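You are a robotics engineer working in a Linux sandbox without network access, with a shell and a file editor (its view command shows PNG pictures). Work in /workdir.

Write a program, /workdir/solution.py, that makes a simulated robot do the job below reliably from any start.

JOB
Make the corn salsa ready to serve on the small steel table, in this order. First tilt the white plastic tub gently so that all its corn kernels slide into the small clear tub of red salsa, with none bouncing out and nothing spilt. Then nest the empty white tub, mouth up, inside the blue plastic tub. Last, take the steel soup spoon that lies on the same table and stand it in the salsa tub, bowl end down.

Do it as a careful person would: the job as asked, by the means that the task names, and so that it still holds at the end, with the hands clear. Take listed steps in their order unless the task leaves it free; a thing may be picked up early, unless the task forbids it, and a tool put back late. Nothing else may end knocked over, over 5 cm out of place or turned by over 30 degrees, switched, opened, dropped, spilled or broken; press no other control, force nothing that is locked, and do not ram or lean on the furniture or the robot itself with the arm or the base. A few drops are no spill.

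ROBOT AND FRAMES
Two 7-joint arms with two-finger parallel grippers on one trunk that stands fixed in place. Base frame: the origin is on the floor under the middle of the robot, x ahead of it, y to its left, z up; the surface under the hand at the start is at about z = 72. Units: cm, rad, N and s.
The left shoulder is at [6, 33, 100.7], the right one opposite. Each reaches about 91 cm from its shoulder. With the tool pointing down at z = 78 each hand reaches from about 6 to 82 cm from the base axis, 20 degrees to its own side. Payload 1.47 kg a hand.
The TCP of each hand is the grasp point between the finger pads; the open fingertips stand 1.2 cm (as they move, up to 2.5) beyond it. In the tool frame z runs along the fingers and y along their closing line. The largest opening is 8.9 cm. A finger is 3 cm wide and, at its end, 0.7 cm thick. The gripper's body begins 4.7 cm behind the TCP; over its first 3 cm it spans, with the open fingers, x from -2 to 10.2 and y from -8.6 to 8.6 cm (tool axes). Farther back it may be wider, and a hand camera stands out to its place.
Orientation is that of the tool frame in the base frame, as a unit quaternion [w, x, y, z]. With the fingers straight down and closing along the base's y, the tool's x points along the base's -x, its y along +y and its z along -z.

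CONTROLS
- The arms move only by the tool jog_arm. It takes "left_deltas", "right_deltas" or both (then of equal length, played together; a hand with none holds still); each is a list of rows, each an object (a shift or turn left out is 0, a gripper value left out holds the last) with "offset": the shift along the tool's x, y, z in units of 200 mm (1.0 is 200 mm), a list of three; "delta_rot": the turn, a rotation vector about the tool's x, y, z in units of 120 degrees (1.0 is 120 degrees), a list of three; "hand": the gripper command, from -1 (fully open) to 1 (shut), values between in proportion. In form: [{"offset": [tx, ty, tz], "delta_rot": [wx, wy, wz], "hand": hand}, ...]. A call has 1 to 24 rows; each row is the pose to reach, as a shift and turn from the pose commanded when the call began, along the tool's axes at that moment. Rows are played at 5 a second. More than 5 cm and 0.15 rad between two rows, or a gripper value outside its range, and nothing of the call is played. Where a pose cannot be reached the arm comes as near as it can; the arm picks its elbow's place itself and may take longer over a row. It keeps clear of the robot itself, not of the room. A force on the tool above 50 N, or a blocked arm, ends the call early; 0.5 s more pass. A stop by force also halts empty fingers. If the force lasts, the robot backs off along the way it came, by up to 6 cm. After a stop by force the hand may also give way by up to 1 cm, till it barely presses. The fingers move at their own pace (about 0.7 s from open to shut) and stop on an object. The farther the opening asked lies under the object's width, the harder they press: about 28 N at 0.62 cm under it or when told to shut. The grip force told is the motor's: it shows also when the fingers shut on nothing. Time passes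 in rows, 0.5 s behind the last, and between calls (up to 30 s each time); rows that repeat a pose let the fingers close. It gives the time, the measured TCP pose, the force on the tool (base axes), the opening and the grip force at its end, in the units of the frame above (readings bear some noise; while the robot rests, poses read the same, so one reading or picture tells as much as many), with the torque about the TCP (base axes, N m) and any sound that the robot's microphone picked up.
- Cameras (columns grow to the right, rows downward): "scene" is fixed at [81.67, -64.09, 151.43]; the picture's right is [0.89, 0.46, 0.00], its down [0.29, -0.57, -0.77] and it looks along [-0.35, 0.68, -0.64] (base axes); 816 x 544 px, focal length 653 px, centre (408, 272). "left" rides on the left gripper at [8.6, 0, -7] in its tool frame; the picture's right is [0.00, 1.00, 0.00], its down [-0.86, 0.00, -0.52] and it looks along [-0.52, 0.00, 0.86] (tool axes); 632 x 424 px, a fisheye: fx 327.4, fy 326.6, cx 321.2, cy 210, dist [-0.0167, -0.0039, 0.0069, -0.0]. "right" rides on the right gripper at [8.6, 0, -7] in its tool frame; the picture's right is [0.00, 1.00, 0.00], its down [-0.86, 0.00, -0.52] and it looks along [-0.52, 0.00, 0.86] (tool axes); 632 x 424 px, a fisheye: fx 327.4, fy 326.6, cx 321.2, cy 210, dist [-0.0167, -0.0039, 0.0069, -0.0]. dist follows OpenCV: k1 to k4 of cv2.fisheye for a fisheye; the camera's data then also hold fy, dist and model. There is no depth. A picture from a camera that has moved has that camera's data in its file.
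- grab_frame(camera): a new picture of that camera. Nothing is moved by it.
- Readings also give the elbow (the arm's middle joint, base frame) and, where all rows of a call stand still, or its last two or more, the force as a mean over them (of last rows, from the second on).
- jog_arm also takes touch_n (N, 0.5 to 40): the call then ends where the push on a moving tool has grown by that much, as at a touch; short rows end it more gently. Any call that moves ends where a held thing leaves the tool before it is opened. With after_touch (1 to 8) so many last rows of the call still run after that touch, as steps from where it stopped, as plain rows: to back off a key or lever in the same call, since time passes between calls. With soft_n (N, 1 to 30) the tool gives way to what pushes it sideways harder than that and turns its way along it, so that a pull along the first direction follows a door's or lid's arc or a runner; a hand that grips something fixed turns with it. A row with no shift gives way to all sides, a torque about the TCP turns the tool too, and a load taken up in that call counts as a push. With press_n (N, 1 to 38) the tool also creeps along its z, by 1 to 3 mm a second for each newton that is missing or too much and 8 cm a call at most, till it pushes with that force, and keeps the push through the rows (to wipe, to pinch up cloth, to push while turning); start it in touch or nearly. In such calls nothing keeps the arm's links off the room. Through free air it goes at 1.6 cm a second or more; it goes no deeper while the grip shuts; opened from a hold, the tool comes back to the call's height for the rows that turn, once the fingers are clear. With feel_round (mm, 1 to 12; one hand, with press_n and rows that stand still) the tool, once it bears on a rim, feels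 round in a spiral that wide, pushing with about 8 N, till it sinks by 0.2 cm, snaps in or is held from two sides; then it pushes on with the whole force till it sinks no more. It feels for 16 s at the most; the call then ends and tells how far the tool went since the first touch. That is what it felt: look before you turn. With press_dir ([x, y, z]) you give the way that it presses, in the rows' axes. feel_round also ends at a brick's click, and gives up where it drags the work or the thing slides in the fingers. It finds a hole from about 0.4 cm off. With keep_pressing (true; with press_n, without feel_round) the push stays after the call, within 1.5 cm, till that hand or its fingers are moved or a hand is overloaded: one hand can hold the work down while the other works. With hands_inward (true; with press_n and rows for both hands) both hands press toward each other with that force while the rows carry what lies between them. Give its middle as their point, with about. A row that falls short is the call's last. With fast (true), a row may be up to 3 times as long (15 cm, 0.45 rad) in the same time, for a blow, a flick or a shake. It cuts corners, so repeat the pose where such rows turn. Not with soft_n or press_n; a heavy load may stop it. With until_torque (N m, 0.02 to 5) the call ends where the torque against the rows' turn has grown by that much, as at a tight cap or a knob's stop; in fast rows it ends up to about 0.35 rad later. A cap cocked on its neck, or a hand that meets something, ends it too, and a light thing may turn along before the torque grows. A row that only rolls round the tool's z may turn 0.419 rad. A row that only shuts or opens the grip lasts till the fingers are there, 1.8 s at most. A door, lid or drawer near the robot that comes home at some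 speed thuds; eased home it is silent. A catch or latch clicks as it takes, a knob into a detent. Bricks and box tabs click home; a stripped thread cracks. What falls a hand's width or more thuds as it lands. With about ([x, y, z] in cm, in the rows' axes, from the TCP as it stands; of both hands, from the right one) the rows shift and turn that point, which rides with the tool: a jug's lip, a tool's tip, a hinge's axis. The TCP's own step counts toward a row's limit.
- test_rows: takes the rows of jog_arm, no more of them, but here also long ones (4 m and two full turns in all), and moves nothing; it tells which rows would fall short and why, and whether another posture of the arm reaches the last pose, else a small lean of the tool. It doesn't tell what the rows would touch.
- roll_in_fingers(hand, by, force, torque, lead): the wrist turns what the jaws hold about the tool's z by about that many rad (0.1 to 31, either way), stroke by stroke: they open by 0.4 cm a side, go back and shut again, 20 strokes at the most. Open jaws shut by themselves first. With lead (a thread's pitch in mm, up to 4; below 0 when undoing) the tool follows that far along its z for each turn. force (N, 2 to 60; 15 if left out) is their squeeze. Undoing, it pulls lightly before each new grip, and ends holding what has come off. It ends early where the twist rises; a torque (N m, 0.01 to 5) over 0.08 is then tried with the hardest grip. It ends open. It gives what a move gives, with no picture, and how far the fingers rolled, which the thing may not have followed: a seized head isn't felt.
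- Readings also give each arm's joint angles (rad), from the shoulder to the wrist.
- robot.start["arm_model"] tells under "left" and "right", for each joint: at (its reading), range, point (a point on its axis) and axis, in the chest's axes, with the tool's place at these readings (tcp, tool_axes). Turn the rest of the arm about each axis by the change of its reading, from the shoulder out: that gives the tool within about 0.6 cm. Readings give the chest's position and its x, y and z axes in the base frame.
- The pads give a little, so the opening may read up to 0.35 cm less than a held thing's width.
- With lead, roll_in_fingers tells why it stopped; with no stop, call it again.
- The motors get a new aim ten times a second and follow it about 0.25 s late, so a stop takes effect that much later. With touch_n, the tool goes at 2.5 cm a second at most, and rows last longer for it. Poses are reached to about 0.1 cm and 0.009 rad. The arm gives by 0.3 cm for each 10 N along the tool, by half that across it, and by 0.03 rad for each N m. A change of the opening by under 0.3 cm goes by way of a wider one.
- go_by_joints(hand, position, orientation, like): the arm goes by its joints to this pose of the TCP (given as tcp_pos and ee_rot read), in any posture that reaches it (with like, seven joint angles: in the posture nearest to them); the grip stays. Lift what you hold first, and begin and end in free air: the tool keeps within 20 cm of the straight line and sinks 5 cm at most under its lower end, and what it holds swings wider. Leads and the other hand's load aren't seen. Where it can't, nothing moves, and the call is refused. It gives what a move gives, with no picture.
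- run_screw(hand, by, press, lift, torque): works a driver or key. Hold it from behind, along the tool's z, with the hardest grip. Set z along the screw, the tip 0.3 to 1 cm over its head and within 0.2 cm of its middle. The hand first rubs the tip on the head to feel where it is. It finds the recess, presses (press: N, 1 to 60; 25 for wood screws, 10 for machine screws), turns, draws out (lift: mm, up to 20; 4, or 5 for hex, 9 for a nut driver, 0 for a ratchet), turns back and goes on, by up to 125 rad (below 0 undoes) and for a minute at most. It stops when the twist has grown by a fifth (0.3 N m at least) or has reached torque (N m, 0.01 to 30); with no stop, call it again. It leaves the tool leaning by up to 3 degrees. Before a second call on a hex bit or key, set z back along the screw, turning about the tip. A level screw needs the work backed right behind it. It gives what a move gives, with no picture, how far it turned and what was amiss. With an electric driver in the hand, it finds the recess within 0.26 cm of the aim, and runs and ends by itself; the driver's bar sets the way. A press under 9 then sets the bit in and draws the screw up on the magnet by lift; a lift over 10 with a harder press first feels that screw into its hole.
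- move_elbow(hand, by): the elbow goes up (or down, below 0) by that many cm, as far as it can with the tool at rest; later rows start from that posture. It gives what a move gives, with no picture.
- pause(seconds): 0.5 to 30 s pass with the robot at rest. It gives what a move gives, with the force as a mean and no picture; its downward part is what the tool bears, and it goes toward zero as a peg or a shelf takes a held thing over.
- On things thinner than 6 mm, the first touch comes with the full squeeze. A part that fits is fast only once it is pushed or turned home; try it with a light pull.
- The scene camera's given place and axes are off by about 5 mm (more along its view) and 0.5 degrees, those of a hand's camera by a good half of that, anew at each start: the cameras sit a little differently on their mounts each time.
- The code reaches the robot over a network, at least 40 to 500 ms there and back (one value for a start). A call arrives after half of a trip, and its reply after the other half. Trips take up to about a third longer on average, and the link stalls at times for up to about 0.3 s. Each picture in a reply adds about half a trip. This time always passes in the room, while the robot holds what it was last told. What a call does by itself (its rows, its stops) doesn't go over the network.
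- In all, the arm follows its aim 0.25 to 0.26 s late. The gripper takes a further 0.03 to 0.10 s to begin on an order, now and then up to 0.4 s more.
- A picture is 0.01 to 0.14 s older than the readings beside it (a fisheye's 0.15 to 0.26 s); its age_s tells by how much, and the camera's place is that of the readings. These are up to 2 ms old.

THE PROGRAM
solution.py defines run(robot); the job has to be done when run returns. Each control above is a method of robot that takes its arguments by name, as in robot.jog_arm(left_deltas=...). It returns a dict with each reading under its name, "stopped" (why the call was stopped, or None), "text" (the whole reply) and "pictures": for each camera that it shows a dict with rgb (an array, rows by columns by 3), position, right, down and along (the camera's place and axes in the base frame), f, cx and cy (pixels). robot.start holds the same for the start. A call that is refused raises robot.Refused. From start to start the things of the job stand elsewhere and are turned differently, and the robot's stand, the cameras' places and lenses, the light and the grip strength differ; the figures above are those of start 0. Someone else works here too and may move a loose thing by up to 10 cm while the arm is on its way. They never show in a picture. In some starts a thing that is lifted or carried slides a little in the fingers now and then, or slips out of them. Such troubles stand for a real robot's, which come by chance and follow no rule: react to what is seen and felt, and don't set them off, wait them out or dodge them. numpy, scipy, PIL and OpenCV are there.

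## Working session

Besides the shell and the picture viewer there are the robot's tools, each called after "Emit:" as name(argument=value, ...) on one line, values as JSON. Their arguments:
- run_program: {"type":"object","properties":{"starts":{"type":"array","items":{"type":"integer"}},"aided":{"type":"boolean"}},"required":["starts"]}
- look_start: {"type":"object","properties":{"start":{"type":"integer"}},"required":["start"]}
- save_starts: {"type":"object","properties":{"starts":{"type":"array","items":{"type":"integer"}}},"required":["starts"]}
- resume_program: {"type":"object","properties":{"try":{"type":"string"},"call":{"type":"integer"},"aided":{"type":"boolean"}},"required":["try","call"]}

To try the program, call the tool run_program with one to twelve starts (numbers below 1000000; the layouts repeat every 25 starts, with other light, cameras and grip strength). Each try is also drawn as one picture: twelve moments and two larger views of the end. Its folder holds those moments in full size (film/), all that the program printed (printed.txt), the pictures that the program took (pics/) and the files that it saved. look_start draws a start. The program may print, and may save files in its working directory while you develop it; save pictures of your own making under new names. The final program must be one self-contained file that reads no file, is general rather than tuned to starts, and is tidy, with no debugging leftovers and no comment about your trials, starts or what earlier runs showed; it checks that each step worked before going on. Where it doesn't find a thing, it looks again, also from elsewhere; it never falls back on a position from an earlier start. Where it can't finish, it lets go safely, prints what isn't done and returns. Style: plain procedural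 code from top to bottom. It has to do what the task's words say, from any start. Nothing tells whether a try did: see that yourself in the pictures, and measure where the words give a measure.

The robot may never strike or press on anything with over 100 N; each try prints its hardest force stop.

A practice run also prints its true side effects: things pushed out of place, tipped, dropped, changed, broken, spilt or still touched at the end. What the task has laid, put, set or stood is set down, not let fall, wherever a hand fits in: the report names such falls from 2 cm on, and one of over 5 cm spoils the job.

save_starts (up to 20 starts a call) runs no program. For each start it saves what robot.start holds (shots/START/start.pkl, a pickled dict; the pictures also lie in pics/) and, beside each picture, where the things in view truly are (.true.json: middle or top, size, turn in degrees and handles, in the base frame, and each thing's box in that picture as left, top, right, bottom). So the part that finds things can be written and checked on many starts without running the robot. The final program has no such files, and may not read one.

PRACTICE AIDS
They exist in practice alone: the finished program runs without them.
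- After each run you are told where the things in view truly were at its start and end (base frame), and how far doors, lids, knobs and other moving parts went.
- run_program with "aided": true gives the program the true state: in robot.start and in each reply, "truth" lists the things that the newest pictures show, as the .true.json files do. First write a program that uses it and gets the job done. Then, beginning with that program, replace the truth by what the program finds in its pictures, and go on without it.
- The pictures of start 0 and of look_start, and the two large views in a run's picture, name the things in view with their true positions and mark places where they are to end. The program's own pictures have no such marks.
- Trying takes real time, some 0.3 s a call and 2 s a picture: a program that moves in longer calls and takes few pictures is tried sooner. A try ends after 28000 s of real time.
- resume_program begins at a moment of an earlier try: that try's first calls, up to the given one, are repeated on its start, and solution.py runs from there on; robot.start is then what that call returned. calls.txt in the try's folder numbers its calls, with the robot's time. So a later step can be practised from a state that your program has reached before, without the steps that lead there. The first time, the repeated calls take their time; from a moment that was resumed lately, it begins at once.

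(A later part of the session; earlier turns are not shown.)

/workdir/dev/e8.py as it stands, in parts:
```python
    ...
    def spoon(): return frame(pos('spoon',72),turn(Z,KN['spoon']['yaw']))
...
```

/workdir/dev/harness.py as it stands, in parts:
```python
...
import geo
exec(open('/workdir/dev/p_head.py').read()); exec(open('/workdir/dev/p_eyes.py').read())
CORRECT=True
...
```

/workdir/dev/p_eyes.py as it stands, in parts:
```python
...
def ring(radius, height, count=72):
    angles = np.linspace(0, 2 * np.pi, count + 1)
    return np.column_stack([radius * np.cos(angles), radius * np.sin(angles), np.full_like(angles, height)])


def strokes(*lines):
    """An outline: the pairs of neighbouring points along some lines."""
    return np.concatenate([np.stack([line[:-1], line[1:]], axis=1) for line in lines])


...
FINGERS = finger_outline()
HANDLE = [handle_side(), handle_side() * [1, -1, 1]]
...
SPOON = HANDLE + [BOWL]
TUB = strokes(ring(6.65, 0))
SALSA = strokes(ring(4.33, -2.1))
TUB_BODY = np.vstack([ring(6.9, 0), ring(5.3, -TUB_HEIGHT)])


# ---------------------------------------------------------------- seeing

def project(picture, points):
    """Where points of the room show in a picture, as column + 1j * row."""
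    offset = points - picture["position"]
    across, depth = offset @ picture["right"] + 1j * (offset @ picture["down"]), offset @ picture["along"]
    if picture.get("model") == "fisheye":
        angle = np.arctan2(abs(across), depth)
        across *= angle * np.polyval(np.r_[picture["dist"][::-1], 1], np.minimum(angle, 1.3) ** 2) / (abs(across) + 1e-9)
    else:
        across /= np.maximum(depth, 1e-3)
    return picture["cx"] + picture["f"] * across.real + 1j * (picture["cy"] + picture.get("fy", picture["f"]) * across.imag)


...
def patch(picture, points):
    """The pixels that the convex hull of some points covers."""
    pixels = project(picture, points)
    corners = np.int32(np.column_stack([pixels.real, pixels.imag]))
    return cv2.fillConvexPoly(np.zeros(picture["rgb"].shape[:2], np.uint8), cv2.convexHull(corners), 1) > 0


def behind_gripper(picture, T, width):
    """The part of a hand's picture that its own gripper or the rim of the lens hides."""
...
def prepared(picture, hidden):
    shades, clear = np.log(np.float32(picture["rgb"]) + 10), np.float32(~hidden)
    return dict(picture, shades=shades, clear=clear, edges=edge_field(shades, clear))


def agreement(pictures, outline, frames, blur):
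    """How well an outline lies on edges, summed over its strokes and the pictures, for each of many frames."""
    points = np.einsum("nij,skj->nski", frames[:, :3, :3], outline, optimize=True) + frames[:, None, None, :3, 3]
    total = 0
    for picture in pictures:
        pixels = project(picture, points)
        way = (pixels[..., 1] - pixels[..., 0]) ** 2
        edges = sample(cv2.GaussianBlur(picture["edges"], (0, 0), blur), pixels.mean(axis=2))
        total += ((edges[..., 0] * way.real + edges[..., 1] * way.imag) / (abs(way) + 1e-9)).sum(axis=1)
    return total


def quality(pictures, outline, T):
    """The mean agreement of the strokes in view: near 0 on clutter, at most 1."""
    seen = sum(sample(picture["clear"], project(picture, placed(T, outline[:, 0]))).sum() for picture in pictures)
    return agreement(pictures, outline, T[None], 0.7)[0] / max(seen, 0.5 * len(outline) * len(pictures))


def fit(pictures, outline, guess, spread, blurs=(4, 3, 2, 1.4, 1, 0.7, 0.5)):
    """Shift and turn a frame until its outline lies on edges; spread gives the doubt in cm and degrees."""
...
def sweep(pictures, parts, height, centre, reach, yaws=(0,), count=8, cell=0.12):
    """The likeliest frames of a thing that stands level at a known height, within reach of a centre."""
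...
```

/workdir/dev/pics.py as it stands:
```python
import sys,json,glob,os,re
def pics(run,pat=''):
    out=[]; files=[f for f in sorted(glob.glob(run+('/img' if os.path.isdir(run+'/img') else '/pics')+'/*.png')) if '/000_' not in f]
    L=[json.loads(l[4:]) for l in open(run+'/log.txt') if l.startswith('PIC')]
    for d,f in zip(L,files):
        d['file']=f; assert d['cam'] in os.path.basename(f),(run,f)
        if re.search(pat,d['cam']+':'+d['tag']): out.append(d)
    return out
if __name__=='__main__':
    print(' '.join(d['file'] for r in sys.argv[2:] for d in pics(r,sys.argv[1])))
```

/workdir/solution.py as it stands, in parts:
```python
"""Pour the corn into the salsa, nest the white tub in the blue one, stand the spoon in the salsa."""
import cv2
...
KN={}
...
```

```bash
cd /workdir/dev; cp p_head.py p_head_old.py; cp p_eyes.py p_eyes_old.py
sed -i 's#dev/p_head.py#dev/p_head_old.py#; s#dev/p_eyes.py#dev/p_eyes_old.py#' harness.py
cat > p_head.py <<'E'
"""Pour the corn into the salsa, nest the white tub in the blue one, stand the spoon in the salsa.

The left hand works the white tub and the right hand the spoon. Things are found by laying their
outlines on the edges in the pictures of the hand cameras. Lengths are in cm, angles in degrees.
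"""
import cv2
import numpy as np
from scipy.spatial.transform import Rotation

# A tub's frame lies in the middle of its mouth, with z out of it.
TABLE = 72.0
TUB_RIM, TUB_FOOT, TUB_HEIGHT, TUB_TAPER = 6.5, 5.0, 9.0, 9.5
NESTED_RISE = 3.1
SALSA_RIM, SALSA_HEIGHT = 4.9, 10.2
# The spoon's frame lies on the table under its middle, with x toward the bowl.
SPOON_TIP = np.array([8.85, 0.0, 1.1])

SHOULDER = {"left": np.array([6.0, 33.0, 100.7]), "right": np.array([6.0, -33.0, 100.7])}
WRIST = np.array([0.0, 0.0, -24.7])
WIDE_OPEN = 8.9
ATTEMPTS = 8

X, Y, Z = np.eye(3)
inv = np.linalg.inv

readings = {}       # the robot's latest readings
camera_errors = {}  # hand: how far the given place of its camera is off, in the tool's axes
places = {}         # thing: the frame in which it last stood
holds = {}          # hand: the tool's pose in the frame of the thing that it holds
misses = []         # (kind, frame): where the spoon proved not to be, or a hand met something
CARGO = {"left": "white tub", "right": "spoon"}


class Setback(Exception):
    """A check failed: the step has to be begun again."""


# ---------------------------------------------------------------- geometry

def turn(axis, degrees):
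    return Rotation.from_rotvec(np.asarray(axis) * np.radians(degrees)).as_matrix()


def heading(degrees):
    return turn(Z, degrees) @ X


def azimuth(vector):
    return np.degrees(np.arctan2(vector[1], vector[0]))


def wrapped(degrees):
    return (degrees + 180) % 360 - 180


def frame(position, axes=np.eye(3)):
    T = np.eye(4)
    T[:3, :3], T[:3, 3] = axes, position
    return T


def raised(T, height):
    return frame(height * Z) @ T


def placed(T, points):
    return np.asarray(points) @ T[:3, :3].T + T[:3, 3]


def apart(A, B):
    """The distance and the angle between two frames."""
    return np.linalg.norm(A[:3, 3] - B[:3, 3]), np.degrees(Rotation.from_matrix(A[:3, :3].T @ B[:3, :3]).magnitude())


def blend(A, B, share):
    twist = Rotation.from_matrix(A[:3, :3].T @ B[:3, :3]).as_rotvec()
    return frame(A[:3, 3] + share * (B[:3, 3] - A[:3, 3]), A[:3, :3] @ Rotation.from_rotvec(share * twist).as_matrix())


def bearing(hand, point):
    """The direction in which a shoulder sees a point."""
    return azimuth(point - SHOULDER[hand])


def tool_pose(position, yaw, lean):
    """Fingers down, camera on the side of yaw, then the fingers raised by lean toward that side."""
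    return frame(position, turn(Z, yaw) @ turn(Y, -lean) @ np.diag([1.0, -1.0, -1.0]))


def spare_reach(hand, T):
    """How much farther the arm could stretch at this pose."""
    arm = SHOULDER[hand] - placed(T, WRIST)
    along = arm @ T[:3, 2]
    return 64.87 - np.hypot(np.sqrt(max(arm @ arm - along ** 2, 0)) - 7.6, along)


# ---------------------------------------------------------------- moving

def tcp(hand):
    w, x, y, z = readings[hand + "_ee_rot"]
    return frame(readings[hand + "_tcp_pos"], Rotation.from_quat([x, y, z, w]).as_matrix())


def opening(hand):
    return readings[hand + "_grip_width"]


def carried(hand):
    """The frame of the thing in a hand."""
    return tcp(hand) @ inv(holds[hand])


def set_fingers(robot, hand, width):
    """Open the fingers to a width; 0 shuts them with full force."""
    readings.update(robot.jog_arm(**{hand + "_deltas": [{"hand": 1 - 2 * width / WIDE_OPEN}] * 4}))


def check_grip(robot, hand):
    if "left the tool" in (readings["stopped"] or ""):
        set_fingers(robot, hand, 0)
        readings["stopped"] = f"the {CARGO[hand]} shifted in the fingers"
    if opening(hand) < 0.4:
        del holds[hand], places[CARGO[hand]]
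        raise Setback(f"the {CARGO[hand]} is not in the fingers")


def move(robot, hand, *goals, step=3.5, angle=6.0, **touch):
    """Go straight from pose to pose, by at most step and angle a row. True if it ended at a touch."""
    path = [tcp(hand)]
    for goal in goals:
        start = path[-1]
        count = int(np.ceil(max(1, *np.divide(apart(start, goal), (step, angle)))))
        path += [blend(start, goal, (row + 1) / count) for row in range(count)]
    path = path[1:] if touch else path[1:] + path[-1:] * 2
    for first in range(0, len(path), 24):
        batch = path[first:first + 24]
        shifts = [inv(tcp(hand)) @ T for T in batch]
        rows = [{"offset": (D[:3, 3] / 20).tolist(),
                 "delta_rot": (Rotation.from_matrix(D[:3, :3]).as_rotvec(degrees=True) / 120).tolist()}
                for D in shifts]
        readings.update(robot.jog_arm(**{hand + "_deltas": rows}, **touch))
        if hand in holds:
            check_grip(robot, hand)
        if touch and "as much as was asked" in (readings["stopped"] or ""):
            return True
        distance, twist = apart(tcp(hand), batch[-1])
        if readings["stopped"] or distance > 1.0 or twist > 3.5:
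            raise Setback(readings["stopped"] or f"the {hand} hand fell short")
    return False


def wrist_flipped(hand):
    """Whether the wrist is bent the other way round than at the start, with the tool pointing down."""
    return readings[hand + "_joint angles"][5] < 0 and abs(readings[hand + "_joint angles"][4]) > np.pi / 2


def swing(robot, hand, goal):
    """Move to a pose, turning about the vertical the way that the last joint has room for."""
    def last_joint(T):
        return azimuth(T[:3, 1]) + 90 - bearing(hand, T[:3, 3]) + 180 * wrist_flipped(hand)

    start = tcp(hand)
    joint = np.degrees(readings[hand + "_joint angles"][6]) * (1 if hand == "left" else -1)
    yaw = (wrapped(last_joint(goal)) - joint - wrapped(last_joint(start) - joint)
           + bearing(hand, goal[:3, 3]) - bearing(hand, start[:3, 3]))
    unturned = frame(goal[:3, 3], turn(Z, -yaw) @ goal[:3, :3])
    stages = []
    for share in np.linspace(0, 1, 2 + int(abs(yaw) / 30))[1:]:
        T = blend(start, unturned, share)
        stages.append(frame(T[:3, 3], turn(Z, share * yaw) @ T[:3, :3]))
    move(robot, hand, *stages)


def change_posture(robot, hand, goal, *postures):
    """Go by the joints to a pose, in the first of some postures that the arm can take."""
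    x, y, z, w = Rotation.from_matrix(goal[:3, :3]).as_quat()
    for like in postures:
        try:
            readings.update(robot.go_by_joints(hand=hand, position=goal[:3, 3].tolist(),
                                               orientation=[w, x, y, z], like=like))
            return
        except robot.Refused:
            continue

E
python3 - <<'E'
s=open('p_eyes.py').read()
s=s.replace('''TUB = strokes(ring(6.65, 0))
SALSA = strokes(ring(4.33, -2.1))
TUB_BODY = np.vstack([ring(6.9, 0), ring(5.3, -TUB_HEIGHT)])
''','''WHOLE_TUB = strokes(ring(6.64, -0.05), ring(6.27, 0.2), ring(6.12, -0.6), ring(5.03, -8.8))
TUB_BODY = np.vstack([ring(6.9, 0), ring(5.3, -TUB_HEIGHT)])
# What each tub is known by: a circle (its rim, or the edge of the salsa) and the height of its mouth.
TUBS = {"white tub": (ring(6.65, 0), TABLE + TUB_HEIGHT),
        "blue tub": (ring(6.65, 0), TABLE + TUB_HEIGHT),
        "salsa": (ring(4.33, -2.1), TABLE + SALSA_HEIGHT)}
''')
s=s.rstrip('\n')+'\n\n'
open('p_eyes.py','w').write(s)
E
cat > p_main.py <<'E'

# ---------------------------------------------------------------- finding

OVERVIEWS = {"left": [tool_pose([62, 16, 107], -10, 42), tool_pose([58, 22, 105], 15, 42),
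                      tool_pose([60, 6, 105], -15, 42), tool_pose([70, 28, 106], 0, 45)],
             "right": [tool_pose([44, -28, 106], 42, 38), tool_pose([54, -36, 106], 40, 38),
                       tool_pose([40, -16, 108], 62, 38)]}
SPOON_VIEWS = [tool_pose([44, -20, 94], 0, 15), tool_pose([42, -27, 90], 0, 25),
               tool_pose([38, -32, 92], 55, 25), tool_pose([38, -22, 94], -45, 20)]
SPOON_REGIONS = [([42, -24], [0, 0, 0]), ([64, -21], [22, 3, 8]), ([56, 4], [14, 28, 10])]


def calibrate(robot, hand):
    """Learn how a camera sits on its mount from where it shows the open fingers."""
    picture = robot.grab_frame(camera=hand)["pictures"][hand]
    picture = prepared(picture, np.zeros(picture["rgb"].shape[:2], bool))
    T = fit([picture], FINGERS, tcp(hand), [0.3, 0.3, 0.3, 0, 0, 0], blurs=(6, 4, 3, 2, 1.4, 1, 0.7, 0.5))
    camera_errors[hand] = (inv(tcp(hand)) @ T)[:3, 3] * (quality([picture], FINGERS, T) > 0.3)


def gauge_hold(picture):
    """Measure anew how the white tub sits in the left hand."""
    outline = placed(inv(holds["left"]), WHOLE_TUB)
    fits = [fit([picture], outline, tcp("left"), [0.1, 0.08, 0.1, 0.5, 1, 0.5], blurs=(2, 1.4, 1, 0.7))]
    fits += [fit([picture], outline, tcp("left"), [slide, 0.05, slide, 0.3, 12 * slide, 0.3],
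                 blurs=(8, 6, 4, 3, 2, 1.4, 1, 0.7)) for slide in (0.5, 1.0)]
    best = max(fits, key=lambda T: quality([picture], outline, T))
    if quality([picture], outline, best) < 0.18:
        raise Setback("the white tub cannot be made out in the hand")
    hold = holds["left"] @ inv(best) @ tcp("left")
    holds["left"] = frame([0, 0, 0], turn(Z, -90 - azimuth(hold[:3, 1]))) @ hold


def look(robot, hand):
    """A new picture of a hand's camera, with the gripper and a held tub masked out."""
    picture = dict(robot.grab_frame(camera=hand)["pictures"][hand])
    picture["position"] = picture["position"] - tcp(hand)[:3, :3] @ camera_errors[hand]
    picture["gripper"] = behind_gripper(picture, tcp(hand), opening(hand))
    picture = prepared(picture, picture["gripper"])
    if hand == "left" and hand in holds:
        gauge_hold(picture)
        picture = prepared(picture, picture["gripper"] | patch(picture, placed(carried(hand), TUB_BODY)))
    return picture


def has_colour(picture, name, T):
    """Whether the inside of a tub's circle has the colour of that tub."""
    inside = patch(picture, placed(T, TUBS[name][0] * [0.9, 0.9, 1])) & (picture["clear"] > 0)
    if not inside.any():
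        return False
    red, green, blue = np.median(picture["shades"][inside], axis=0)
    redness = red - green - 0.6 * (green - blue)
    return name == ("blue tub" if red - green < -0.15 else "salsa" if redness > 0.22 else "white tub")


def match(picture, name, guesses):
    """The frame near one of some guesses in which a picture shows a tub best, or None."""
    outline = strokes(TUBS[name][0])
    fits = [fit([picture], outline, T, [0.4, 0.4, 0.05, 0, 0, 0]) for T in guesses]
    fits = [T for T in fits if has_colour(picture, name, T) and quality([picture], outline, T) > 0.32]
    return max(fits, key=lambda T: quality([picture], outline, T), default=None)


def search(robot, hand, wanted):
    """Look over the table, from one place after another, until a tub is found. Note the others too."""
    for view in OVERVIEWS[hand]:
        if wanted in places:
            return
        swing(robot, hand, view)
        picture = look(robot, hand)
        for name in set(TUBS) - set(places):
            circle, height = TUBS[name]
            guesses = sweep([picture], [strokes(circle)], height, [72, 3], 40, count=24, cell=0.16)
            T = match(picture, name, [T for T in guesses if has_colour(picture, name, T)][:4])
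            if T is not None:
                places[name] = T
    if wanted not in places:
        raise Setback(f"the {wanted} was not found")


def confirm(picture, name):
    """Refine the place of a tub; forget it if the tub is no longer there."""
    last = places.pop(name)
    T = match(picture, name, [last])
    if T is None:
        raise Setback(f"the {name} is not where it was seen")
    places[name] = frame([*T[:2, 3], last[2, 3]])


def corn_in_tub(picture):
    """Whether anything in the held tub is yellower than its wall."""
    inside = patch(picture, placed(carried("left"), ring(6.0, 0))) & ~picture["gripper"]
    yellowness = cv2.GaussianBlur(picture["shades"][..., 0] - picture["shades"][..., 2], (0, 0), 2)[inside]
    return (yellowness > np.percentile(yellowness, 30) + 0.16).sum() > 40


def likeness(pictures, parts, T):
    """The geometric mean of the qualities of a thing's parts: high only if each of them shows."""
    return np.prod([max(quality(pictures, part, T), 0) for part in parts]) ** (1 / len(parts))


def missed(kind, T):
    """How often this has gone wrong at about this frame."""
    return sum(kind == other and apart(T, F)[0] < 2 and apart(T, F)[1] < 8 for other, F in misses)


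def search_spoon(robot):
    """Look for the spoon from four sides, over one part of the table after another."""
    set_fingers(robot, "right", WIDE_OPEN)
    for centre, shift in SPOON_REGIONS:
        pictures = []
        for view in SPOON_VIEWS:
            swing(robot, "right", frame(shift) @ view)
            pictures.append(look(robot, "right"))
        fits = [fit(pictures, np.concatenate(SPOON), T, [0.15, 0.1, 0.1, 0, 0, 1], blurs=(1.4, 1, 0.7, 0.5))
                for T in sweep(pictures, SPOON, TABLE, centre, 20, yaws=range(0, 360, 2), count=6)]
        scores = [likeness(pictures, SPOON, T) * 0.8 ** missed("look", T) for T in fits]
        if max(scores, default=0) > 0.15:
            places["spoon"] = fits[np.argmax(scores)]
            return
    raise Setback("the spoon was not found")


def confirm_spoon(picture, least):
    """Refine the place of the spoon from close by."""
    T = fit([picture], np.concatenate(SPOON), places["spoon"], [0.3, 0.2, 0.1, 0, 0, 1.5])
    if likeness([picture], HANDLE, T) < least:
        misses.append(("look", places["spoon"]))
        raise Setback("the spoon is not where it was seen")
    places["spoon"] = frame([*T[:2, 3], TABLE], T[:3, :3])


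# ---------------------------------------------------------------- the white tub

def rim_grip(lean):
    """The tool in the tub's frame: the fingers astride its wall, 4 cm deep, leaning along the wall."""
    height = 2.45 * np.cos(np.radians(lean)) + 1.5 * np.sin(np.radians(lean)) - 4.0
    return frame([0, -6.1, 0], turn(X, TUB_TAPER)) @ tool_pose([-0.008 * lean, 0, height], 0, lean)


def upright(position, hold):
    """The tub at a position, turned so that the wrist lies toward the shoulder."""
    return frame(position, turn(Z, bearing("left", position) - azimuth(-placed(hold, WRIST))))


def carrying(position):
    """The tool's pose that holds the tub at a position, as upright as the arm's reach allows."""
    T, axis = upright(position, holds["left"]), heading(bearing("left", position) - 90)
    poses = [frame(position, turn(axis, tilt) @ T[:3, :3]) @ holds["left"] for tilt in range(0, 21, 2)]
    return next((pose for pose in poses if spare_reach("left", pose) > 1), poses[-1])


def pouring(salsa, way, side, tilt):
    """The tool's pose that tilts the tub toward way, with its lip just over the salsa tub's mouth.

    The fingers hold the rim side degrees away from its highest point, and the wrist stays above the things around.
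    """
    ahead, axes = heading(way), turn(heading(way + 90), tilt)
    lip, foot = axes @ (TUB_RIM * ahead), axes @ (TUB_FOOT * ahead - TUB_HEIGHT * Z)
    mouth = salsa - 1.6 * ahead + (1.0 + max(0, lip[2] - foot[2])) * Z - lip
    pose = frame(mouth, axes @ turn(Z, way - 90 + side)) @ holds["left"]
    return raised(pose, max(0, TABLE + 14.3 - placed(pose, [0, 0, -29])[2]))


def take_tub(robot):
    search(robot, "left", "white tub")
    set_fingers(robot, "left", 3.6)
    for lean in (35, 40, 45, 50, 55):
        grip = rim_grip(lean)
        if spare_reach("left", upright(places["white tub"][:3, 3], grip) @ grip) > 1.5:
            break
    for height in (12, 5.4):
        move(robot, "left", raised(upright(places["white tub"][:3, 3], grip) @ grip, height))
        confirm(look(robot, "left"), "white tub")
    tub = upright(places["white tub"][:3, 3], grip)
    if move(robot, "left", tub @ grip, step=0.6, touch_n=5):
        raise Setback("the fingers met something at the white tub's rim")
    set_fingers(robot, "left", 0)
    holds["left"] = inv(tub) @ tcp("left")
    check_grip(robot, "left")
    move(robot, "left", raised(tcp("left"), 13), step=1, angle=3)
    look(robot, "left")


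def pour_corn(robot):
    if "left" not in holds:
        take_tub(robot)
    search(robot, "left", "salsa")
    salsa = places["salsa"][:3, 3]
    move(robot, "left", carrying(salsa + 14 * heading(bearing("left", salsa) + 70) + 11.8 * Z), step=2, angle=3.5)
    confirm(look(robot, "left"), "salsa")

    salsa = places["salsa"][:3, 3]
    way = bearing("left", salsa) + 137 - np.degrees(np.arcsin(holds["left"][0, 2]))
    for side in (25, 15, 0):
        if min(spare_reach("left", pouring(salsa, way, side, tilt)) for tilt in range(66, 137, 5)) > 2:
            break

    def tilt_tub(first, last, pace):
        poses = [pouring(salsa, way, side, tilt) for tilt in np.linspace(first, last, 1 + abs(last - first) // 2)]
        move(robot, "left", *poses[1:], step=0.5 * pace, angle=1.01 * pace)

    move(robot, "left", raised(pouring(salsa, way, side, 40), 1.5), step=2, angle=3.5)
    tilt_tub(40, 56, pace=2)
    tilt = 56
    try:
        while tilt < 146:
            picture = look(robot, "left")
            if tilt >= 126 and not corn_in_tub(picture):
                break
            confirm(picture, "salsa")
            if np.linalg.norm(places["salsa"][:3, 3] - salsa) > 1.2:
                raise Setback("the salsa is no longer under the tub's lip")
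            tilt_tub(tilt, tilt + 10, pace=0.5)
            tilt += 10
    finally:
        if "left" in holds:
            tilt_tub(tilt, 40, pace=2)
    move(robot, "left", carrying(carried("left")[:3, 3] + 3 * Z), step=2, angle=3.5)
    if corn_in_tub(look(robot, "left")):
        raise Setback("there is still corn in the white tub")


def nest_tub(robot):
    if "left" not in holds:
        take_tub(robot)
    search(robot, "left", "blue tub")
    for offset in (13 * heading(bearing("left", places["blue tub"][:3, 3]) + 90) + 13 * Z,):
        move(robot, "left", carrying(places["blue tub"][:3, 3] + offset), step=2, angle=3.5)
        confirm(look(robot, "left"), "blue tub")
    blue = places["blue tub"][:3, 3]
    move(robot, "left", carrying(blue + 11 * Z), step=2, angle=3.5)
    look(robot, "left")
    move(robot, "left", carrying(blue + 10 * Z), step=0.5)
    if not move(robot, "left", carrying(blue + 5.5 * Z), step=0.5, touch_n=3):
        touched = move(robot, "left", carrying(blue + 2 * Z), step=0.2, touch_n=3)
    if not blue[2] + 2.4 < carried("left")[2, 3] < blue[2] + 5.2:
        del places["blue tub"]
        raise Setback("the white tub did not seat in the blue one")
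    del holds["left"], places["white tub"]
    set_fingers(robot, "left", 2.4)
    move(robot, "left", raised(tcp("left"), 11), step=1.5)

    picture, seat = look(robot, "left"), frame(blue + NESTED_RISE * Z)
    T = fit([picture], WHOLE_TUB, seat, [0.3, 0.3, 0.6, 2, 2, 0], blurs=(6, 4, 3, 2, 1.4, 1, 0.7))
    if quality([picture], WHOLE_TUB, T) < 0.15:
        raise Setback("the white tub does not show in the blue one")
    if T[2, 3] > seat[2, 3] + 1.2:
        places["white tub"] = T
        raise Setback("the white tub sticks high in the blue one")
    move(robot, "left", tool_pose([55, 32, 104], -60, 55))
E
```

```text
(no output)
```

```bash
cd /workdir/dev; python3 - <<'E'
s=open('p_head.py').read()
a=s.index('def wrist_flipped'); b=s.index('def change_posture')
s=s[:a]+'''def swing(robot, hand, goal):
    """Move to a pose, turning about the vertical the way that the last joint has room for."""
    def yaw_to_arm(T):
        return azimuth(T[:3, 1]) + 90 - bearing(hand, T[:3, 3])

    start = tcp(hand)
    joint = np.degrees(readings[hand + "_joint angles"][6]) * (1 if hand == "left" else -1)
    yaw = (wrapped(yaw_to_arm(goal)) - joint - wrapped(yaw_to_arm(start) - joint)
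           + bearing(hand, goal[:3, 3]) - bearing(hand, start[:3, 3]))
    unturned = frame(goal[:3, 3], turn(Z, -yaw) @ goal[:3, :3])
    stages = []
    for share in np.linspace(0, 1, 2 + int(abs(yaw) / 60))[1:]:
        T = blend(start, unturned, share)
        stages.append(frame(T[:3, 3], turn(Z, share * yaw) @ T[:3, :3]))
    move(robot, hand, *stages)


'''+s[b:]
s=s.replace('twist > 3.5','twist > 2.5')
s=s.rstrip('\n')+'''


def back_off(robot, hand):
    """Rise clear of everything on the table, with the fingers apart if they are empty."""
    if hand not in holds and opening(hand) < 2:
        set_fingers(robot, hand, 2.9)
    height = TABLE + (22 if hand == "left" else 27) - tcp(hand)[2, 3]
    if height > 0:
        move(robot, hand, raised(tcp(hand), height), step=1.5)

'''
open('p_head.py','w').write(s)

s=open('p_eyes.py').read()
a=s.index('# What each tub is known by'); b=s.index('# ---------------------------------------------------------------- seeing')
s=s[:a]+'''# Each tub's circle (its rim, or the edge of the salsa), the height of its mouth, and the doubt in the circle's height.
TUBS = {"white tub": (ring(6.65, 0), TABLE + TUB_HEIGHT, 0.05),
        "blue tub": (ring(6.65, 0), TABLE + TUB_HEIGHT, 0.05),
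        "salsa": (ring(4.33, -2.1), TABLE + SALSA_HEIGHT, 0.25)}


'''+s[b:]
open('p_eyes.py','w').write(s)

s=open('p_main.py').read()
s=s[:s.index('# ---------------------------------------------------------------- the white tub')]
s=s.replace('''    outline = strokes(TUBS[name][0])
    fits = [fit([picture], outline, T, [0.4, 0.4, 0.05, 0, 0, 0]) for T in guesses]''','''    circle, _, doubt = TUBS[name]
    outline = strokes(circle)
    fits = [fit([picture], outline, T, [0.4, 0.4, doubt, 0, 0, 0]) for T in guesses]''')
s=s.replace('''        swing(robot, hand, view)
        picture = look(robot, hand)
        for name in set(TUBS) - set(places):
            circle, height = TUBS[name]
''','''        move(robot, hand, view)
        picture = look(robot, hand)
        for name in [name for name in TUBS if name not in places]:
            circle, height, _ = TUBS[name]
''')
s=s.replace('''                places[name] = T
''','''                places[name] = frame([*T[:2, 3], height])
''')
s=s.replace("places[name] = frame([*T[:2, 3], last[2, 3]])","places[name] = frame([*T[:2, 3], last[2, 3]], last[:3, :3])")
s=s.replace('swing(robot, "right", frame(shift) @ view)','move(robot, "right", frame(shift) @ view)')
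s+='''def spoon_stands(picture, salsa, way):
    """Whether the spoon's handle shows above the salsa tub, leaning roughly toward way."""
    leaning = frame([-1.5, 0, -9.7], turn(Z, 180) @ turn(Y, 62)) @ frame(-SPOON_TIP)
    sides = [placed(leaning, side[side[:, 0, 0] < 0]) for side in HANDLE]
    fits = [fit([picture], np.concatenate(sides), frame(salsa, turn(Z, way + aside)), [0.6, 0.4, 0.3, 3, 3, 8],
                blurs=(6, 4, 3, 2, 1.4, 1, 0.7)) for aside in (0, -20, 20)]
    return max(likeness([picture], sides, T) for T in fits) > 0.34


# ---------------------------------------------------------------- the white tub

def rim_grip(lean):
    """The tool in the tub's frame: the fingers astride its wall, 4 cm deep, leaning along the wall."""
    height = 2.45 * np.cos(np.radians(lean)) + 1.5 * np.sin(np.radians(lean)) - 4.0
    return frame([0, -6.1, 0], turn(X, TUB_TAPER)) @ tool_pose([-0.008 * lean, 0, height], 0, lean)


def upright(position, hold, aside=0):
    """The tub at a position, turned so that the wrist lies toward the shoulder."""
    return frame(position, turn(Z, bearing("left", position) - azimuth(-placed(hold, WRIST)) + aside))


def carrying(position):
    """The tool's pose that holds the tub at a position, as upright as the arm's reach allows."""
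    T, axis = upright(position, holds["left"]), heading(bearing("left", position) - 90)
    poses = [frame(position, turn(axis, tilt) @ T[:3, :3]) @ holds["left"] for tilt in range(0, 21, 2)]
    return next((pose for pose in poses if spare_reach("left", pose) > 1), poses[-1])


def pouring(salsa, way, side, tilt):
    """The tool's pose that tilts the tub toward way, with its lip just over the mouth of the salsa tub.

    The fingers hold the rim side degrees from its highest point; the wrist stays above the things around.
    """
    ahead, axes = heading(way), turn(heading(way + 90), tilt)
    lip, foot = axes @ (TUB_RIM * ahead), axes @ (TUB_FOOT * ahead - TUB_HEIGHT * Z)
    mouth = salsa - 1.6 * ahead + (1.0 + max(0, lip[2] - foot[2])) * Z - lip
    pose = frame(mouth, axes @ turn(Z, way - 90 + side)) @ holds["left"]
    return raised(pose, max(0, TABLE + 14.3 - placed(pose, [0, 0, -29])[2]))


def take_tub(robot):
    search(robot, "left", "white tub")
    set_fingers(robot, "left", 3.6)
    aside = (0, -30, 30)[missed("rim", places["white tub"]) % 3]
    for lean in range(35, 56, 5):
        grip = rim_grip(lean)
        if spare_reach("left", upright(places["white tub"][:3, 3], grip, aside) @ grip) > 1.5:
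            break
    for height in (12, 5.4):
        move(robot, "left", raised(upright(places["white tub"][:3, 3], grip, aside) @ grip, height))
        confirm(look(robot, "left"), "white tub")
    tub = upright(places["white tub"][:3, 3], grip, aside)
    if move(robot, "left", tub @ grip, step=0.6, touch_n=5):
        misses.append(("rim", places["white tub"]))
        raise Setback("the fingers met something at the rim of the white tub")
    set_fingers(robot, "left", 0)
    holds["left"] = inv(tub) @ tcp("left")
    check_grip(robot, "left")
    move(robot, "left", raised(tcp("left"), 13), step=1, angle=3)
    look(robot, "left")


def pour_corn(robot):
    if "left" not in holds:
        take_tub(robot)
    search(robot, "left", "salsa")
    salsa = places["salsa"][:3, 3]
    move(robot, "left", carrying(salsa + 14 * heading(bearing("left", salsa) + 70) + 11.8 * Z), step=2, angle=3.5)
    confirm(look(robot, "left"), "salsa")

    salsa = places["salsa"][:3, 3]
    way = bearing("left", salsa) + 137 - np.degrees(np.arcsin(holds["left"][0, 2]))
    for side in (25, 15, 0):
        if min(spare_reach("left", pouring(salsa, way, side, tilt)) for tilt in range(66, 137, 5)) > 2:
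            break

    def tilt_tub(first, last, pace):
        tilts = np.linspace(first, last, 1 + abs(last - first) // 2)[1:]
        move(robot, "left", *[pouring(salsa, way, side, tilt) for tilt in tilts], step=0.5 * pace, angle=1.01 * pace)

    move(robot, "left", raised(pouring(salsa, way, side, 40), 1.5), step=2, angle=3.5)
    tilt_tub(40, 66, pace=2)
    tilt = 66
    try:
        while tilt < 146:
            picture = look(robot, "left")
            if tilt >= 126 and not corn_in_tub(picture):
                break
            confirm(picture, "salsa")
            if np.linalg.norm(places["salsa"][:3, 3] - salsa) > 1.2:
                raise Setback("the salsa is no longer under the lip of the white tub")
            tilt_tub(tilt, tilt + 10, pace=0.5)
            tilt += 10
    finally:
        if "left" in holds:
            tilt_tub(tilt, 40, pace=3)
    move(robot, "left", carrying(carried("left")[:3, 3] + 3 * Z), step=2, angle=3.5)
    if corn_in_tub(look(robot, "left")):
        raise Setback("there is still corn in the white tub")


def nest_tub(robot):
    if "left" not in holds:
        take_tub(robot)
    search(robot, "left", "blue tub")
    blue = places["blue tub"][:3, 3]
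    beside = carrying(blue + 13 * heading(bearing("left", blue) + 90) + 13 * Z)
    move(robot, "left", beside, step=2, angle=3.5)
    confirm(look(robot, "left"), "blue tub")

    blue = places["blue tub"][:3, 3]
    move(robot, "left", carrying(blue + 11.5 * Z), step=2, angle=3.5)
    look(robot, "left")
    move(robot, "left", carrying(blue + 10.5 * Z), step=0.5)
    seated = (move(robot, "left", carrying(blue + 5 * Z), step=0.5, touch_n=3)
              or move(robot, "left", carrying(blue + 2 * Z), step=0.2, touch_n=3))
    if not seated or carried("left")[2, 3] > blue[2] + NESTED_RISE + 2:
        raise Setback("the white tub did not seat in the blue one")
    del holds["left"], places["white tub"]
    set_fingers(robot, "left", 2.4)

    seat = frame(blue + NESTED_RISE * Z)
    for view in (raised(tcp("left"), 11), raised(beside, 2)):
        move(robot, "left", view, step=1.5)
        picture = look(robot, "left")
        T = fit([picture], WHOLE_TUB, seat, [0.3, 0.3, 0.6, 2, 2, 0], blurs=(6, 4, 3, 2, 1.4, 1, 0.7))
        if quality([picture], WHOLE_TUB, T) > 0.16 and has_colour(picture, "white tub", T):
            places["white tub"] = T
            if abs(T[2, 3] - seat[2, 3]) < 1.2:
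                return
    raise Setback("the white tub does not sit in the blue one")


# ---------------------------------------------------------------- the spoon

def bend_wrist(robot, backward):
    """Bend the right wrist forward, or backward for grips that have the camera on the robot's side."""
    poses = {False: tool_pose([48, -30, 108], 4, 45), True: tool_pose([48, -30, 108], 184, -45)}
    postures = {False: [[0.2, -0.3, -0.1, 2.3, 0, 1, 0]],
                True: [[0.2, -0.3, 0, 2.5, roll, -0.8, 0] for roll in (2.7, -2.7)]}
    if (readings["right_joint angles"][5] < 0) != backward:
        move(robot, "right", poses[not backward])
        change_posture(robot, "right", poses[backward], *postures[backward])


def handle_grip(lean, along, roll):
    """The tool in the spoon's frame: the fingertips on the table, astride the handle, the camera over its end."""
    sine, cosine = np.sin(np.radians(lean)), np.cos(np.radians(lean))
    return (frame(2.15 * abs(np.sin(np.radians(roll))) * Z, turn(X, roll))
            @ tool_pose([2.45 * sine - along, 0, 2.45 * cosine + 1.5 * abs(sine)], 180, lean))


def room(pose):
    """The least gap between the tubs and the camera or the knuckles of a hand at a pose."""
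    corners = placed(pose, [[x, y, -6] for x in (4, 7, 10.2) for y in (-2.2, 2.2)]
                     + [[x, y, -4.5] for x in (-1.5, 1.5) for y in (-6.3, 6.3)])
    gaps = [9.0]
    for name, radius in (("salsa", SALSA_RIM), ("white tub", TUB_RIM)):
        if name in places:
            offsets = corners - places[name][:3, 3]
            gaps += list(np.maximum(np.hypot(offsets[:, 0], offsets[:, 1]) - radius, offsets[:, 2]))
    return min(gaps)


def take_spoon(robot):
    bend_wrist(robot, backward=False)
    search_spoon(robot)
    spoon = places["spoon"]
    grips = [handle_grip(lean, along, roll) for roll in (0, 12, -12) for lean, along in ((-10, 3.3), (15, 4.2))]
    grip = max(grips, key=lambda grip: (-missed("grip", spoon @ grip), min(room(spoon @ grip), 0.7)))
    backward = bool(spoon[:3, 0] @ heading(bearing("right", (spoon @ grip)[:3, 3])) > 0)
    move(robot, "right", raised(tcp("right"), 8))
    set_fingers(robot, "right", 2.9)
    bend_wrist(robot, backward)

    move(robot, "right", raised(spoon @ grip, 22), raised(spoon @ grip, 14))
    confirm_spoon(look(robot, "right"), 0.2)
    move(robot, "right", raised(places["spoon"] @ grip, 8))
    confirm_spoon(look(robot, "right"), 0.2)
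    if not move(robot, "right", raised(places["spoon"] @ grip, 2.5), step=0.5, touch_n=3):
        confirm_spoon(look(robot, "right"), 0.17)
        move(robot, "right", raised(places["spoon"] @ grip, -1), step=0.25, touch_n=3)
    if tcp("right")[2, 3] > TABLE + grip[2, 3] + 0.4:
        misses.append(("grip", spoon @ grip))
        raise Setback("the hand met something above the spoon")
    set_fingers(robot, "right", 0)
    holds["right"] = inv(places["spoon"]) @ tcp("right")
    check_grip(robot, "right")

    above = raised(tcp("right"), 22)
    move(robot, "right", raised(tcp("right"), 9), step=1)
    move(robot, "right", above, step=2.5)
    if backward:
        move(robot, "right", tool_pose(above[:3, 3], bearing("right", above[:3, 3]) + 120, 0))


def dipping(tip, way, pitch):
    """The tool's pose that holds the spoon with its tip at a point, its handle raised and leaning toward way."""
    return frame(tip, turn(Z, way + 180) @ turn(Y, pitch)) @ frame(-SPOON_TIP) @ holds["right"]


def stand_spoon(robot):
    if "right" not in holds:
        take_spoon(robot)
    search(robot, "right", "salsa")
    way = bearing("right", places["salsa"][:3, 3]) + 35
    ahead = heading(way)
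    for back, height, pitch in ((15, 8, 48), (11, 3, 52)):
        move(robot, "right", dipping(places["salsa"][:3, 3] - back * ahead + height * Z, way, pitch))
        confirm(look(robot, "right"), "salsa")

    salsa = places["salsa"][:3, 3]
    entry = salsa + (-1, 1, -3)[missed("dip", places["salsa"]) % 3] * ahead
    move(robot, "right", dipping(entry + 2 * Z, way, 72), step=2)
    if not move(robot, "right", dipping(entry - 7 * Z, way, 72), step=0.5, touch_n=2):
        move(robot, "right", dipping(entry - 11 * Z, way, 72), step=0.2, touch_n=2)
    if placed(carried("right"), SPOON_TIP)[2] > TABLE + 3:
        misses.append(("dip", places["salsa"]))
        raise Setback("the spoon did not reach the bottom of the salsa")
    del holds["right"], places["spoon"]
    set_fingers(robot, "right", 3.2)
    move(robot, "right", tcp("right") @ frame(-7 * Z), step=1.5)

    for back, height, aside in ((10, 18, 0), (12, 12, 20), (14, 16, -10)):
        move(robot, "right", tool_pose(salsa - back * heading(way + aside) + height * Z, way + aside, 45))
        if spoon_stands(look(robot, "right"), salsa, way):
            return
    raise Setback("the spoon does not show standing in the salsa")


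# ---------------------------------------------------------------- the job

def ready_hand(robot, hand, corner, pose, posture):
    """Turn a hand's camera to the front, with room for all its joints, and calibrate it."""
    move(robot, hand, frame(corner, tcp(hand)[:3, :3]))
    swing(robot, hand, pose)
    change_posture(robot, hand, pose, posture)
    set_fingers(robot, hand, WIDE_OPEN)
    calibrate(robot, hand)


def get_ready(robot):
    ready_hand(robot, "right", [38, -30, 112], tool_pose([46, -26, 100], 0, 22), [0.2, 0, 0, 2.3, 0, 0.7, 0])
    move(robot, "right", tool_pose([34, -58, 106], -40, 22))
    ready_hand(robot, "left", [42, 30, 112], OVERVIEWS["left"][0], [0.2, 0, 0, 2.2, -0.2, 0.35, 0.3])


def clear_left_hand(robot):
    move(robot, "left", tool_pose([55, 32, 104], -60, 55))


def put_back(robot, hand):
    """Set what a hand holds down where it was taken, and rise."""
    back_off(robot, hand)
    if hand in holds:
        place = places[CARGO[hand]]
        above, down = [carrying(place[:3, 3] + height * Z) if hand == "left" else raised(place @ holds[hand], height)
                       for height in (14, -1)]
        move(robot, hand, above, step=2, angle=3.5)
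        move(robot, hand, down, step=0.4, touch_n=3)
        if carried(hand)[2, 3] < place[2, 3] + 2:
            del holds[hand]
        back_off(robot, hand)


def succeeds(robot, action, *arguments):
    try:
        action(robot, *arguments)
    except (Setback, robot.Refused) as reason:
        print(f"{action.__name__}: {reason}")
        return False
    return True


def run(robot):
    for memory in (readings, camera_errors, places, holds, misses):
        memory.clear()
    readings.update(robot.start)
    steps = [(get_ready, "left", "getting the hands ready"),
             (pour_corn, "left", "pouring the corn into the salsa"),
             (nest_tub, "left", "nesting the white tub in the blue one"),
             (clear_left_hand, "left", "taking the left hand away"),
             (stand_spoon, "right", "standing the spoon in the salsa")]
    for number, (step, hand, _) in enumerate(steps):
        for _ in range(ATTEMPTS):
            if succeeds(robot, step):
                break
            succeeds(robot, back_off, hand)
        else:
            succeeds(robot, put_back, hand)
            print("Not done: " + ", ".join(wording for _, _, wording in steps[number:]) + ".")
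            return
    print("The corn is in the salsa, the white tub is in the blue one, and the spoon stands in the salsa.")
'''
open('p_main.py','w').write(s)
E
cat > p_log.py <<'E'


# ======== dev shim
import json, sys, time
LOG=open('log.txt','w')
def log(*a): print(*a,file=LOG,flush=True)
TR={}; NCALL=[0]; KN={}
def chain(): 
    f=sys._getframe(2); n=[]
    while f:
        if f.f_globals is globals() and f.f_code.co_name not in('g','succeeds','run','_run','look','move','set_fingers'): n.append(f.f_code.co_name)
        f=f.f_back
    return '<'.join(n)
def wrap_robot(robot):
    for name in ('jog_arm','grab_frame','pause','go_by_joints','test_rows','move_elbow'):
        def w(f,name):
            def g(**k):
                try: r=f(**k)
                except robot.Refused as e: NCALL[0]+=1; log('REFUSED',name,str(e)[:300]); raise
                NCALL[0]+=1
                if name in('jog_arm','go_by_joints'):
                    h=k.get('hand') or ('left' if 'left_deltas' in k else 'right')
                    log(NCALL[0],name[:3],h,r['clock'],r[h+'_tcp_pos'],'w',r[h+'_grip_width'],'q',np.round(r[h+'_joint angles'],1).tolist(),'elb',np.round(r[h+'_elbow']).astype(int).tolist(),'F',r[h+'_force'],chain(),(r['stopped'] or '')[:80],*[l[:100] for l in r['text'].split('\n') if 'sound' in l.lower() or 'heard' in l.lower()])
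                if name=='grab_frame':
                    cam=k['camera']; now={}
                    for t in r.get('truth',[]):
                        if t['name'] in('salsa tub','soup spoon','plastic tub'): now.setdefault(t['name'],[]).append([t['centre'],t['tilt'],t['yaw']])
                    KN.clear(); KN.update(now)
                    log('PIC',json.dumps(dict(n=NCALL[0],cam=cam,tag=chain(),tcp=tcp(cam).round(4).tolist() if cam!='scene' else None,truth=now,H=holds[cam].round(4).tolist() if cam in holds else None,err=camera_errors[cam].round(3).tolist() if cam in camera_errors else None,places={k:v.round(3).tolist() for k,v in places.items()})))
                return r
            return g
        setattr(robot,name,w(getattr(robot,name),name))
QS=[]
def spy(name,after):
    f=globals()[name]
    def g(*a,**k):
        n=len(QS)
        try: r=f(*a,**k)
        except Setback as e: log('  FAIL',name,e,np.round(QS[n:],2).tolist()); raise
        after(a,r,QS[n:]); return r
    globals()[name]=g
def err(T,kind):
    return min((np.round(T[:2,3]-c[:2],2).tolist() for c,_,_ in KN.get(kind,[])),key=np.linalg.norm,default=None)
spy('quality',lambda a,r,q: QS.append(r))
spy('match',lambda a,r,q: log('  match',a[1],'q %.2f'%max(q,default=0),None if r is None else (r[:3,3].round(2).tolist(),err(r,'salsa tub' if a[1]=='salsa' else 'plastic tub'))))
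spy('gauge_hold',lambda a,r,q: log('  hold q %.2f lean %.1f roll %.1f'%(q[-1],np.degrees(np.arcsin(holds['left'][0,2])),np.degrees(np.arcsin(holds['left'][2,1]))),holds['left'][:3,3].round(2),'err',err(carried('left')@frame(-4.5*Z),'plastic tub'),'tilt %.0f'%np.degrees(np.arccos(carried('left')[2,2]))))
spy('likeness',lambda a,r,q: log('  likeness %.2f'%r,a[2][:3,3].round(1),'%.0f'%azimuth(a[2][:3,0]),KN.get('soup spoon','')))
spy('corn_in_tub',lambda a,r,q: log('  corn',r))
spy('calibrate',lambda a,r,q: log('  calib',np.round(q,2),camera_errors[a[1]].round(2)))
spy('nest_tub',lambda a,r,q: log('  nested',np.round(q[-1],2),(places['white tub']-places['blue tub'])[:3,3].round(2)))
_run=run
def run(robot):
    wrap_robot(robot); t=time.process_time(); _run(robot); log('cpu',time.process_time()-t)
E
cat > build.sh <<'E'
#!/bin/bash
cd /workdir/dev; cat p_head.py p_eyes.py p_main.py > final.py; cat final.py "$@" > ../solution.py; python3 -m pyflakes final.py 2>/dev/null; python3 -c "compile(open('../solution.py').read(),'s','exec')"; wc -l final.py
E
chmod +x build.sh; ./build.sh p_log.py; cd /workdir; python3 - <<'E'
exec(open('/workdir/dev/final.py').read())
print(handle_grip(-10,3.3,0).round(2)); print(tool_pose([-3.7,0,2.7],180,-10).round(2))
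E
```

```text
779 final.py
[[-0.98  0.    0.17 -3.73]
 [ 0.    1.   -0.    0.  ]
 [-0.17  0.   -0.98  2.67]
 [ 0.    0.    0.    1.  ]]
[[-0.98  0.    0.17 -3.7 ]
 [ 0.    1.   -0.    0.  ]
 [-0.17  0.   -0.98  2.7 ]
 [ 0.    0.    0.    1.  ]]
```

Emit:
run_program(starts=[75,76], aided=true)

```text
start 75: the program ran to its end; ended at 205 s after 89 calls; force stops 0; side effects: none; picture: runs/018_start75/film.png
truly, at the start (base frame, cm): plastic tub middle [72.2, 29.0, 76.5], turned -90.0 degrees; salsa tub middle [57.7, -10.3, 77.1], turned 175.0 degrees; plastic tub middle [70.4, 4.8, 76.5], turned 15.0 degrees; soup spoon middle [31.7, -25.5, 72.9], turned 152.0 degrees; tostada middle [39.4, -7.1, 76.5], turned 30.0 degrees; tostada middle [39.8, -7.1, 75.8], turned -20.0 degrees; sealed chilli powder jar middle [31.0, 8.0, 81.5], turned 90.0 degrees; tostada middle [39.3, -6.6, 75.1], turned -70.0 degrees; tostada middle [39.8, -7.0, 74.4], turned -120.0 degrees; tostada middle [39.2, -7.1, 73.7], turned -170.0 degrees; tostada middle [39.9, -6.8, 73.0], turned 140.0 degrees; tostada middle [39.1, -6.9, 72.3], turned 90.0 degrees
truly, at the end (base frame, cm): plastic tub middle [70.3, 4.7, 79.6], turned -110.0 degrees; salsa tub middle [57.7, -10.3, 77.1], turned 175.0 degrees; plastic tub middle [70.3, 4.7, 76.5], turned 19.0 degrees; soup spoon middle [59.2, -7.8, 80.0], turned -121.0 degrees; tostada middle [39.4, -7.1, 76.5], turned 30.0 degrees; tostada middle [39.8, -7.1, 75.8], turned -20.0 degrees; tostada middle [39.3, -6.6, 75.1], turned -70.0 degrees; foil ball middle [56.0, 24.9, 74.3], turned 120.0 degrees; tostada middle [39.8, -7.0, 74.4], turned -120.0 degrees; tostada middle [39.2, -7.1, 73.7], turned -170.0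 degrees; tostada middle [39.9, -6.8, 73.0], turned 140.0 degrees; tortilla middle [71.3, -20.7, 72.2]; sealed napkin pack middle [47.0, 10.5, 77.0], turned 102.0 degrees; sealed chilli powder jar middle [31.0, 8.0, 81.5], turned 90.0 degrees
truly, parts that move: bucket handle turns from 93 (shut) to -93 (open) degrees: 93 at the start, 93 to 93 on the way, 93 at the end
The corn is in the salsa, the white tub is in the blue one, and the spoon stands in the salsa.

start 76: the program ran to its end; ended at 215 s after 97 calls; force stops 0; side effects: none; picture: runs/018_start76/film.png
truly, at the start (base frame, cm): plastic tub middle [75.7, 25.8, 76.5], turned -175.0 degrees; salsa tub middle [57.7, -0.8, 77.1], turned -164.0 degrees; plastic tub middle [75.8, 5.5, 76.5], turned -150.0 degrees; soup spoon middle [48.7, -27.6, 72.9], turned -51.0 degrees; tostada middle [34.4, -7.1, 76.5], turned 30.0 degrees; tostada middle [34.8, -7.0, 75.8], turned -20.0 degrees; tostada middle [34.3, -6.6, 75.1], turned -70.0 degrees; tostada middle [34.8, -7.0, 74.4], turned -120.0 degrees; sealed chilli powder jar middle [26.0, 8.0, 81.5], turned 90.0 degrees; tostada middle [34.2, -7.1, 73.7], turned -170.0 degrees; tostada middle [34.9, -6.8, 73.0], turned 140.0 degrees; tostada middle [34.1, -6.9, 72.3], turned 90.0 degrees; sealed napkin pack middle [42.0, 10.5, 77.0], turned 102.0 degrees
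truly, at the end (base frame, cm): plastic tub middle [75.7, 6.3, 79.5], turned 153.0 degrees; salsa tub middle [57.7, -0.8, 77.1], turned -164.0 degrees; plastic tub middle [75.7, 6.3, 76.5], turned -148.0 degrees; soup spoon middle [59.3, 2.5, 80.5], turned -111.0 degrees; tostada middle [34.4, -7.1, 76.5], turned 30.0 degrees; tostada middle [34.8, -7.0, 75.8], turned -20.0 degrees; foil ball middle [51.0, 25.0, 74.3], turned 120.0 degrees; tostada middle [34.3, -6.6, 75.1], turned -70.0 degrees; tostada middle [34.8, -7.0, 74.4], turned -120.0 degrees; tortilla middle [66.3, -20.7, 72.2]; tostada middle [34.2, -7.1, 73.7], turned -170.0 degrees; sealed napkin pack middle [42.0, 10.5, 77.0], turned 102.0 degrees; tostada middle [34.9, -6.8, 73.0], turned 140.0 degrees; tostada middle [34.1, -6.9, 72.3], turned 90.0 degrees; sealed chilli powder jar middle [26.0, 8.0, 81.5], turned 90.0 degrees; green bucket middle [92.0, -24.0, 83.5], turned 140.0 degrees
truly, parts that move: bucket handle turns from 93 (shut) to -93 (open) degrees: 93 at the start, 93 to 93 on the way, 93 at the end
The corn is in the salsa, the white tub is in the blue one, and the spoon stands in the salsa.
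```

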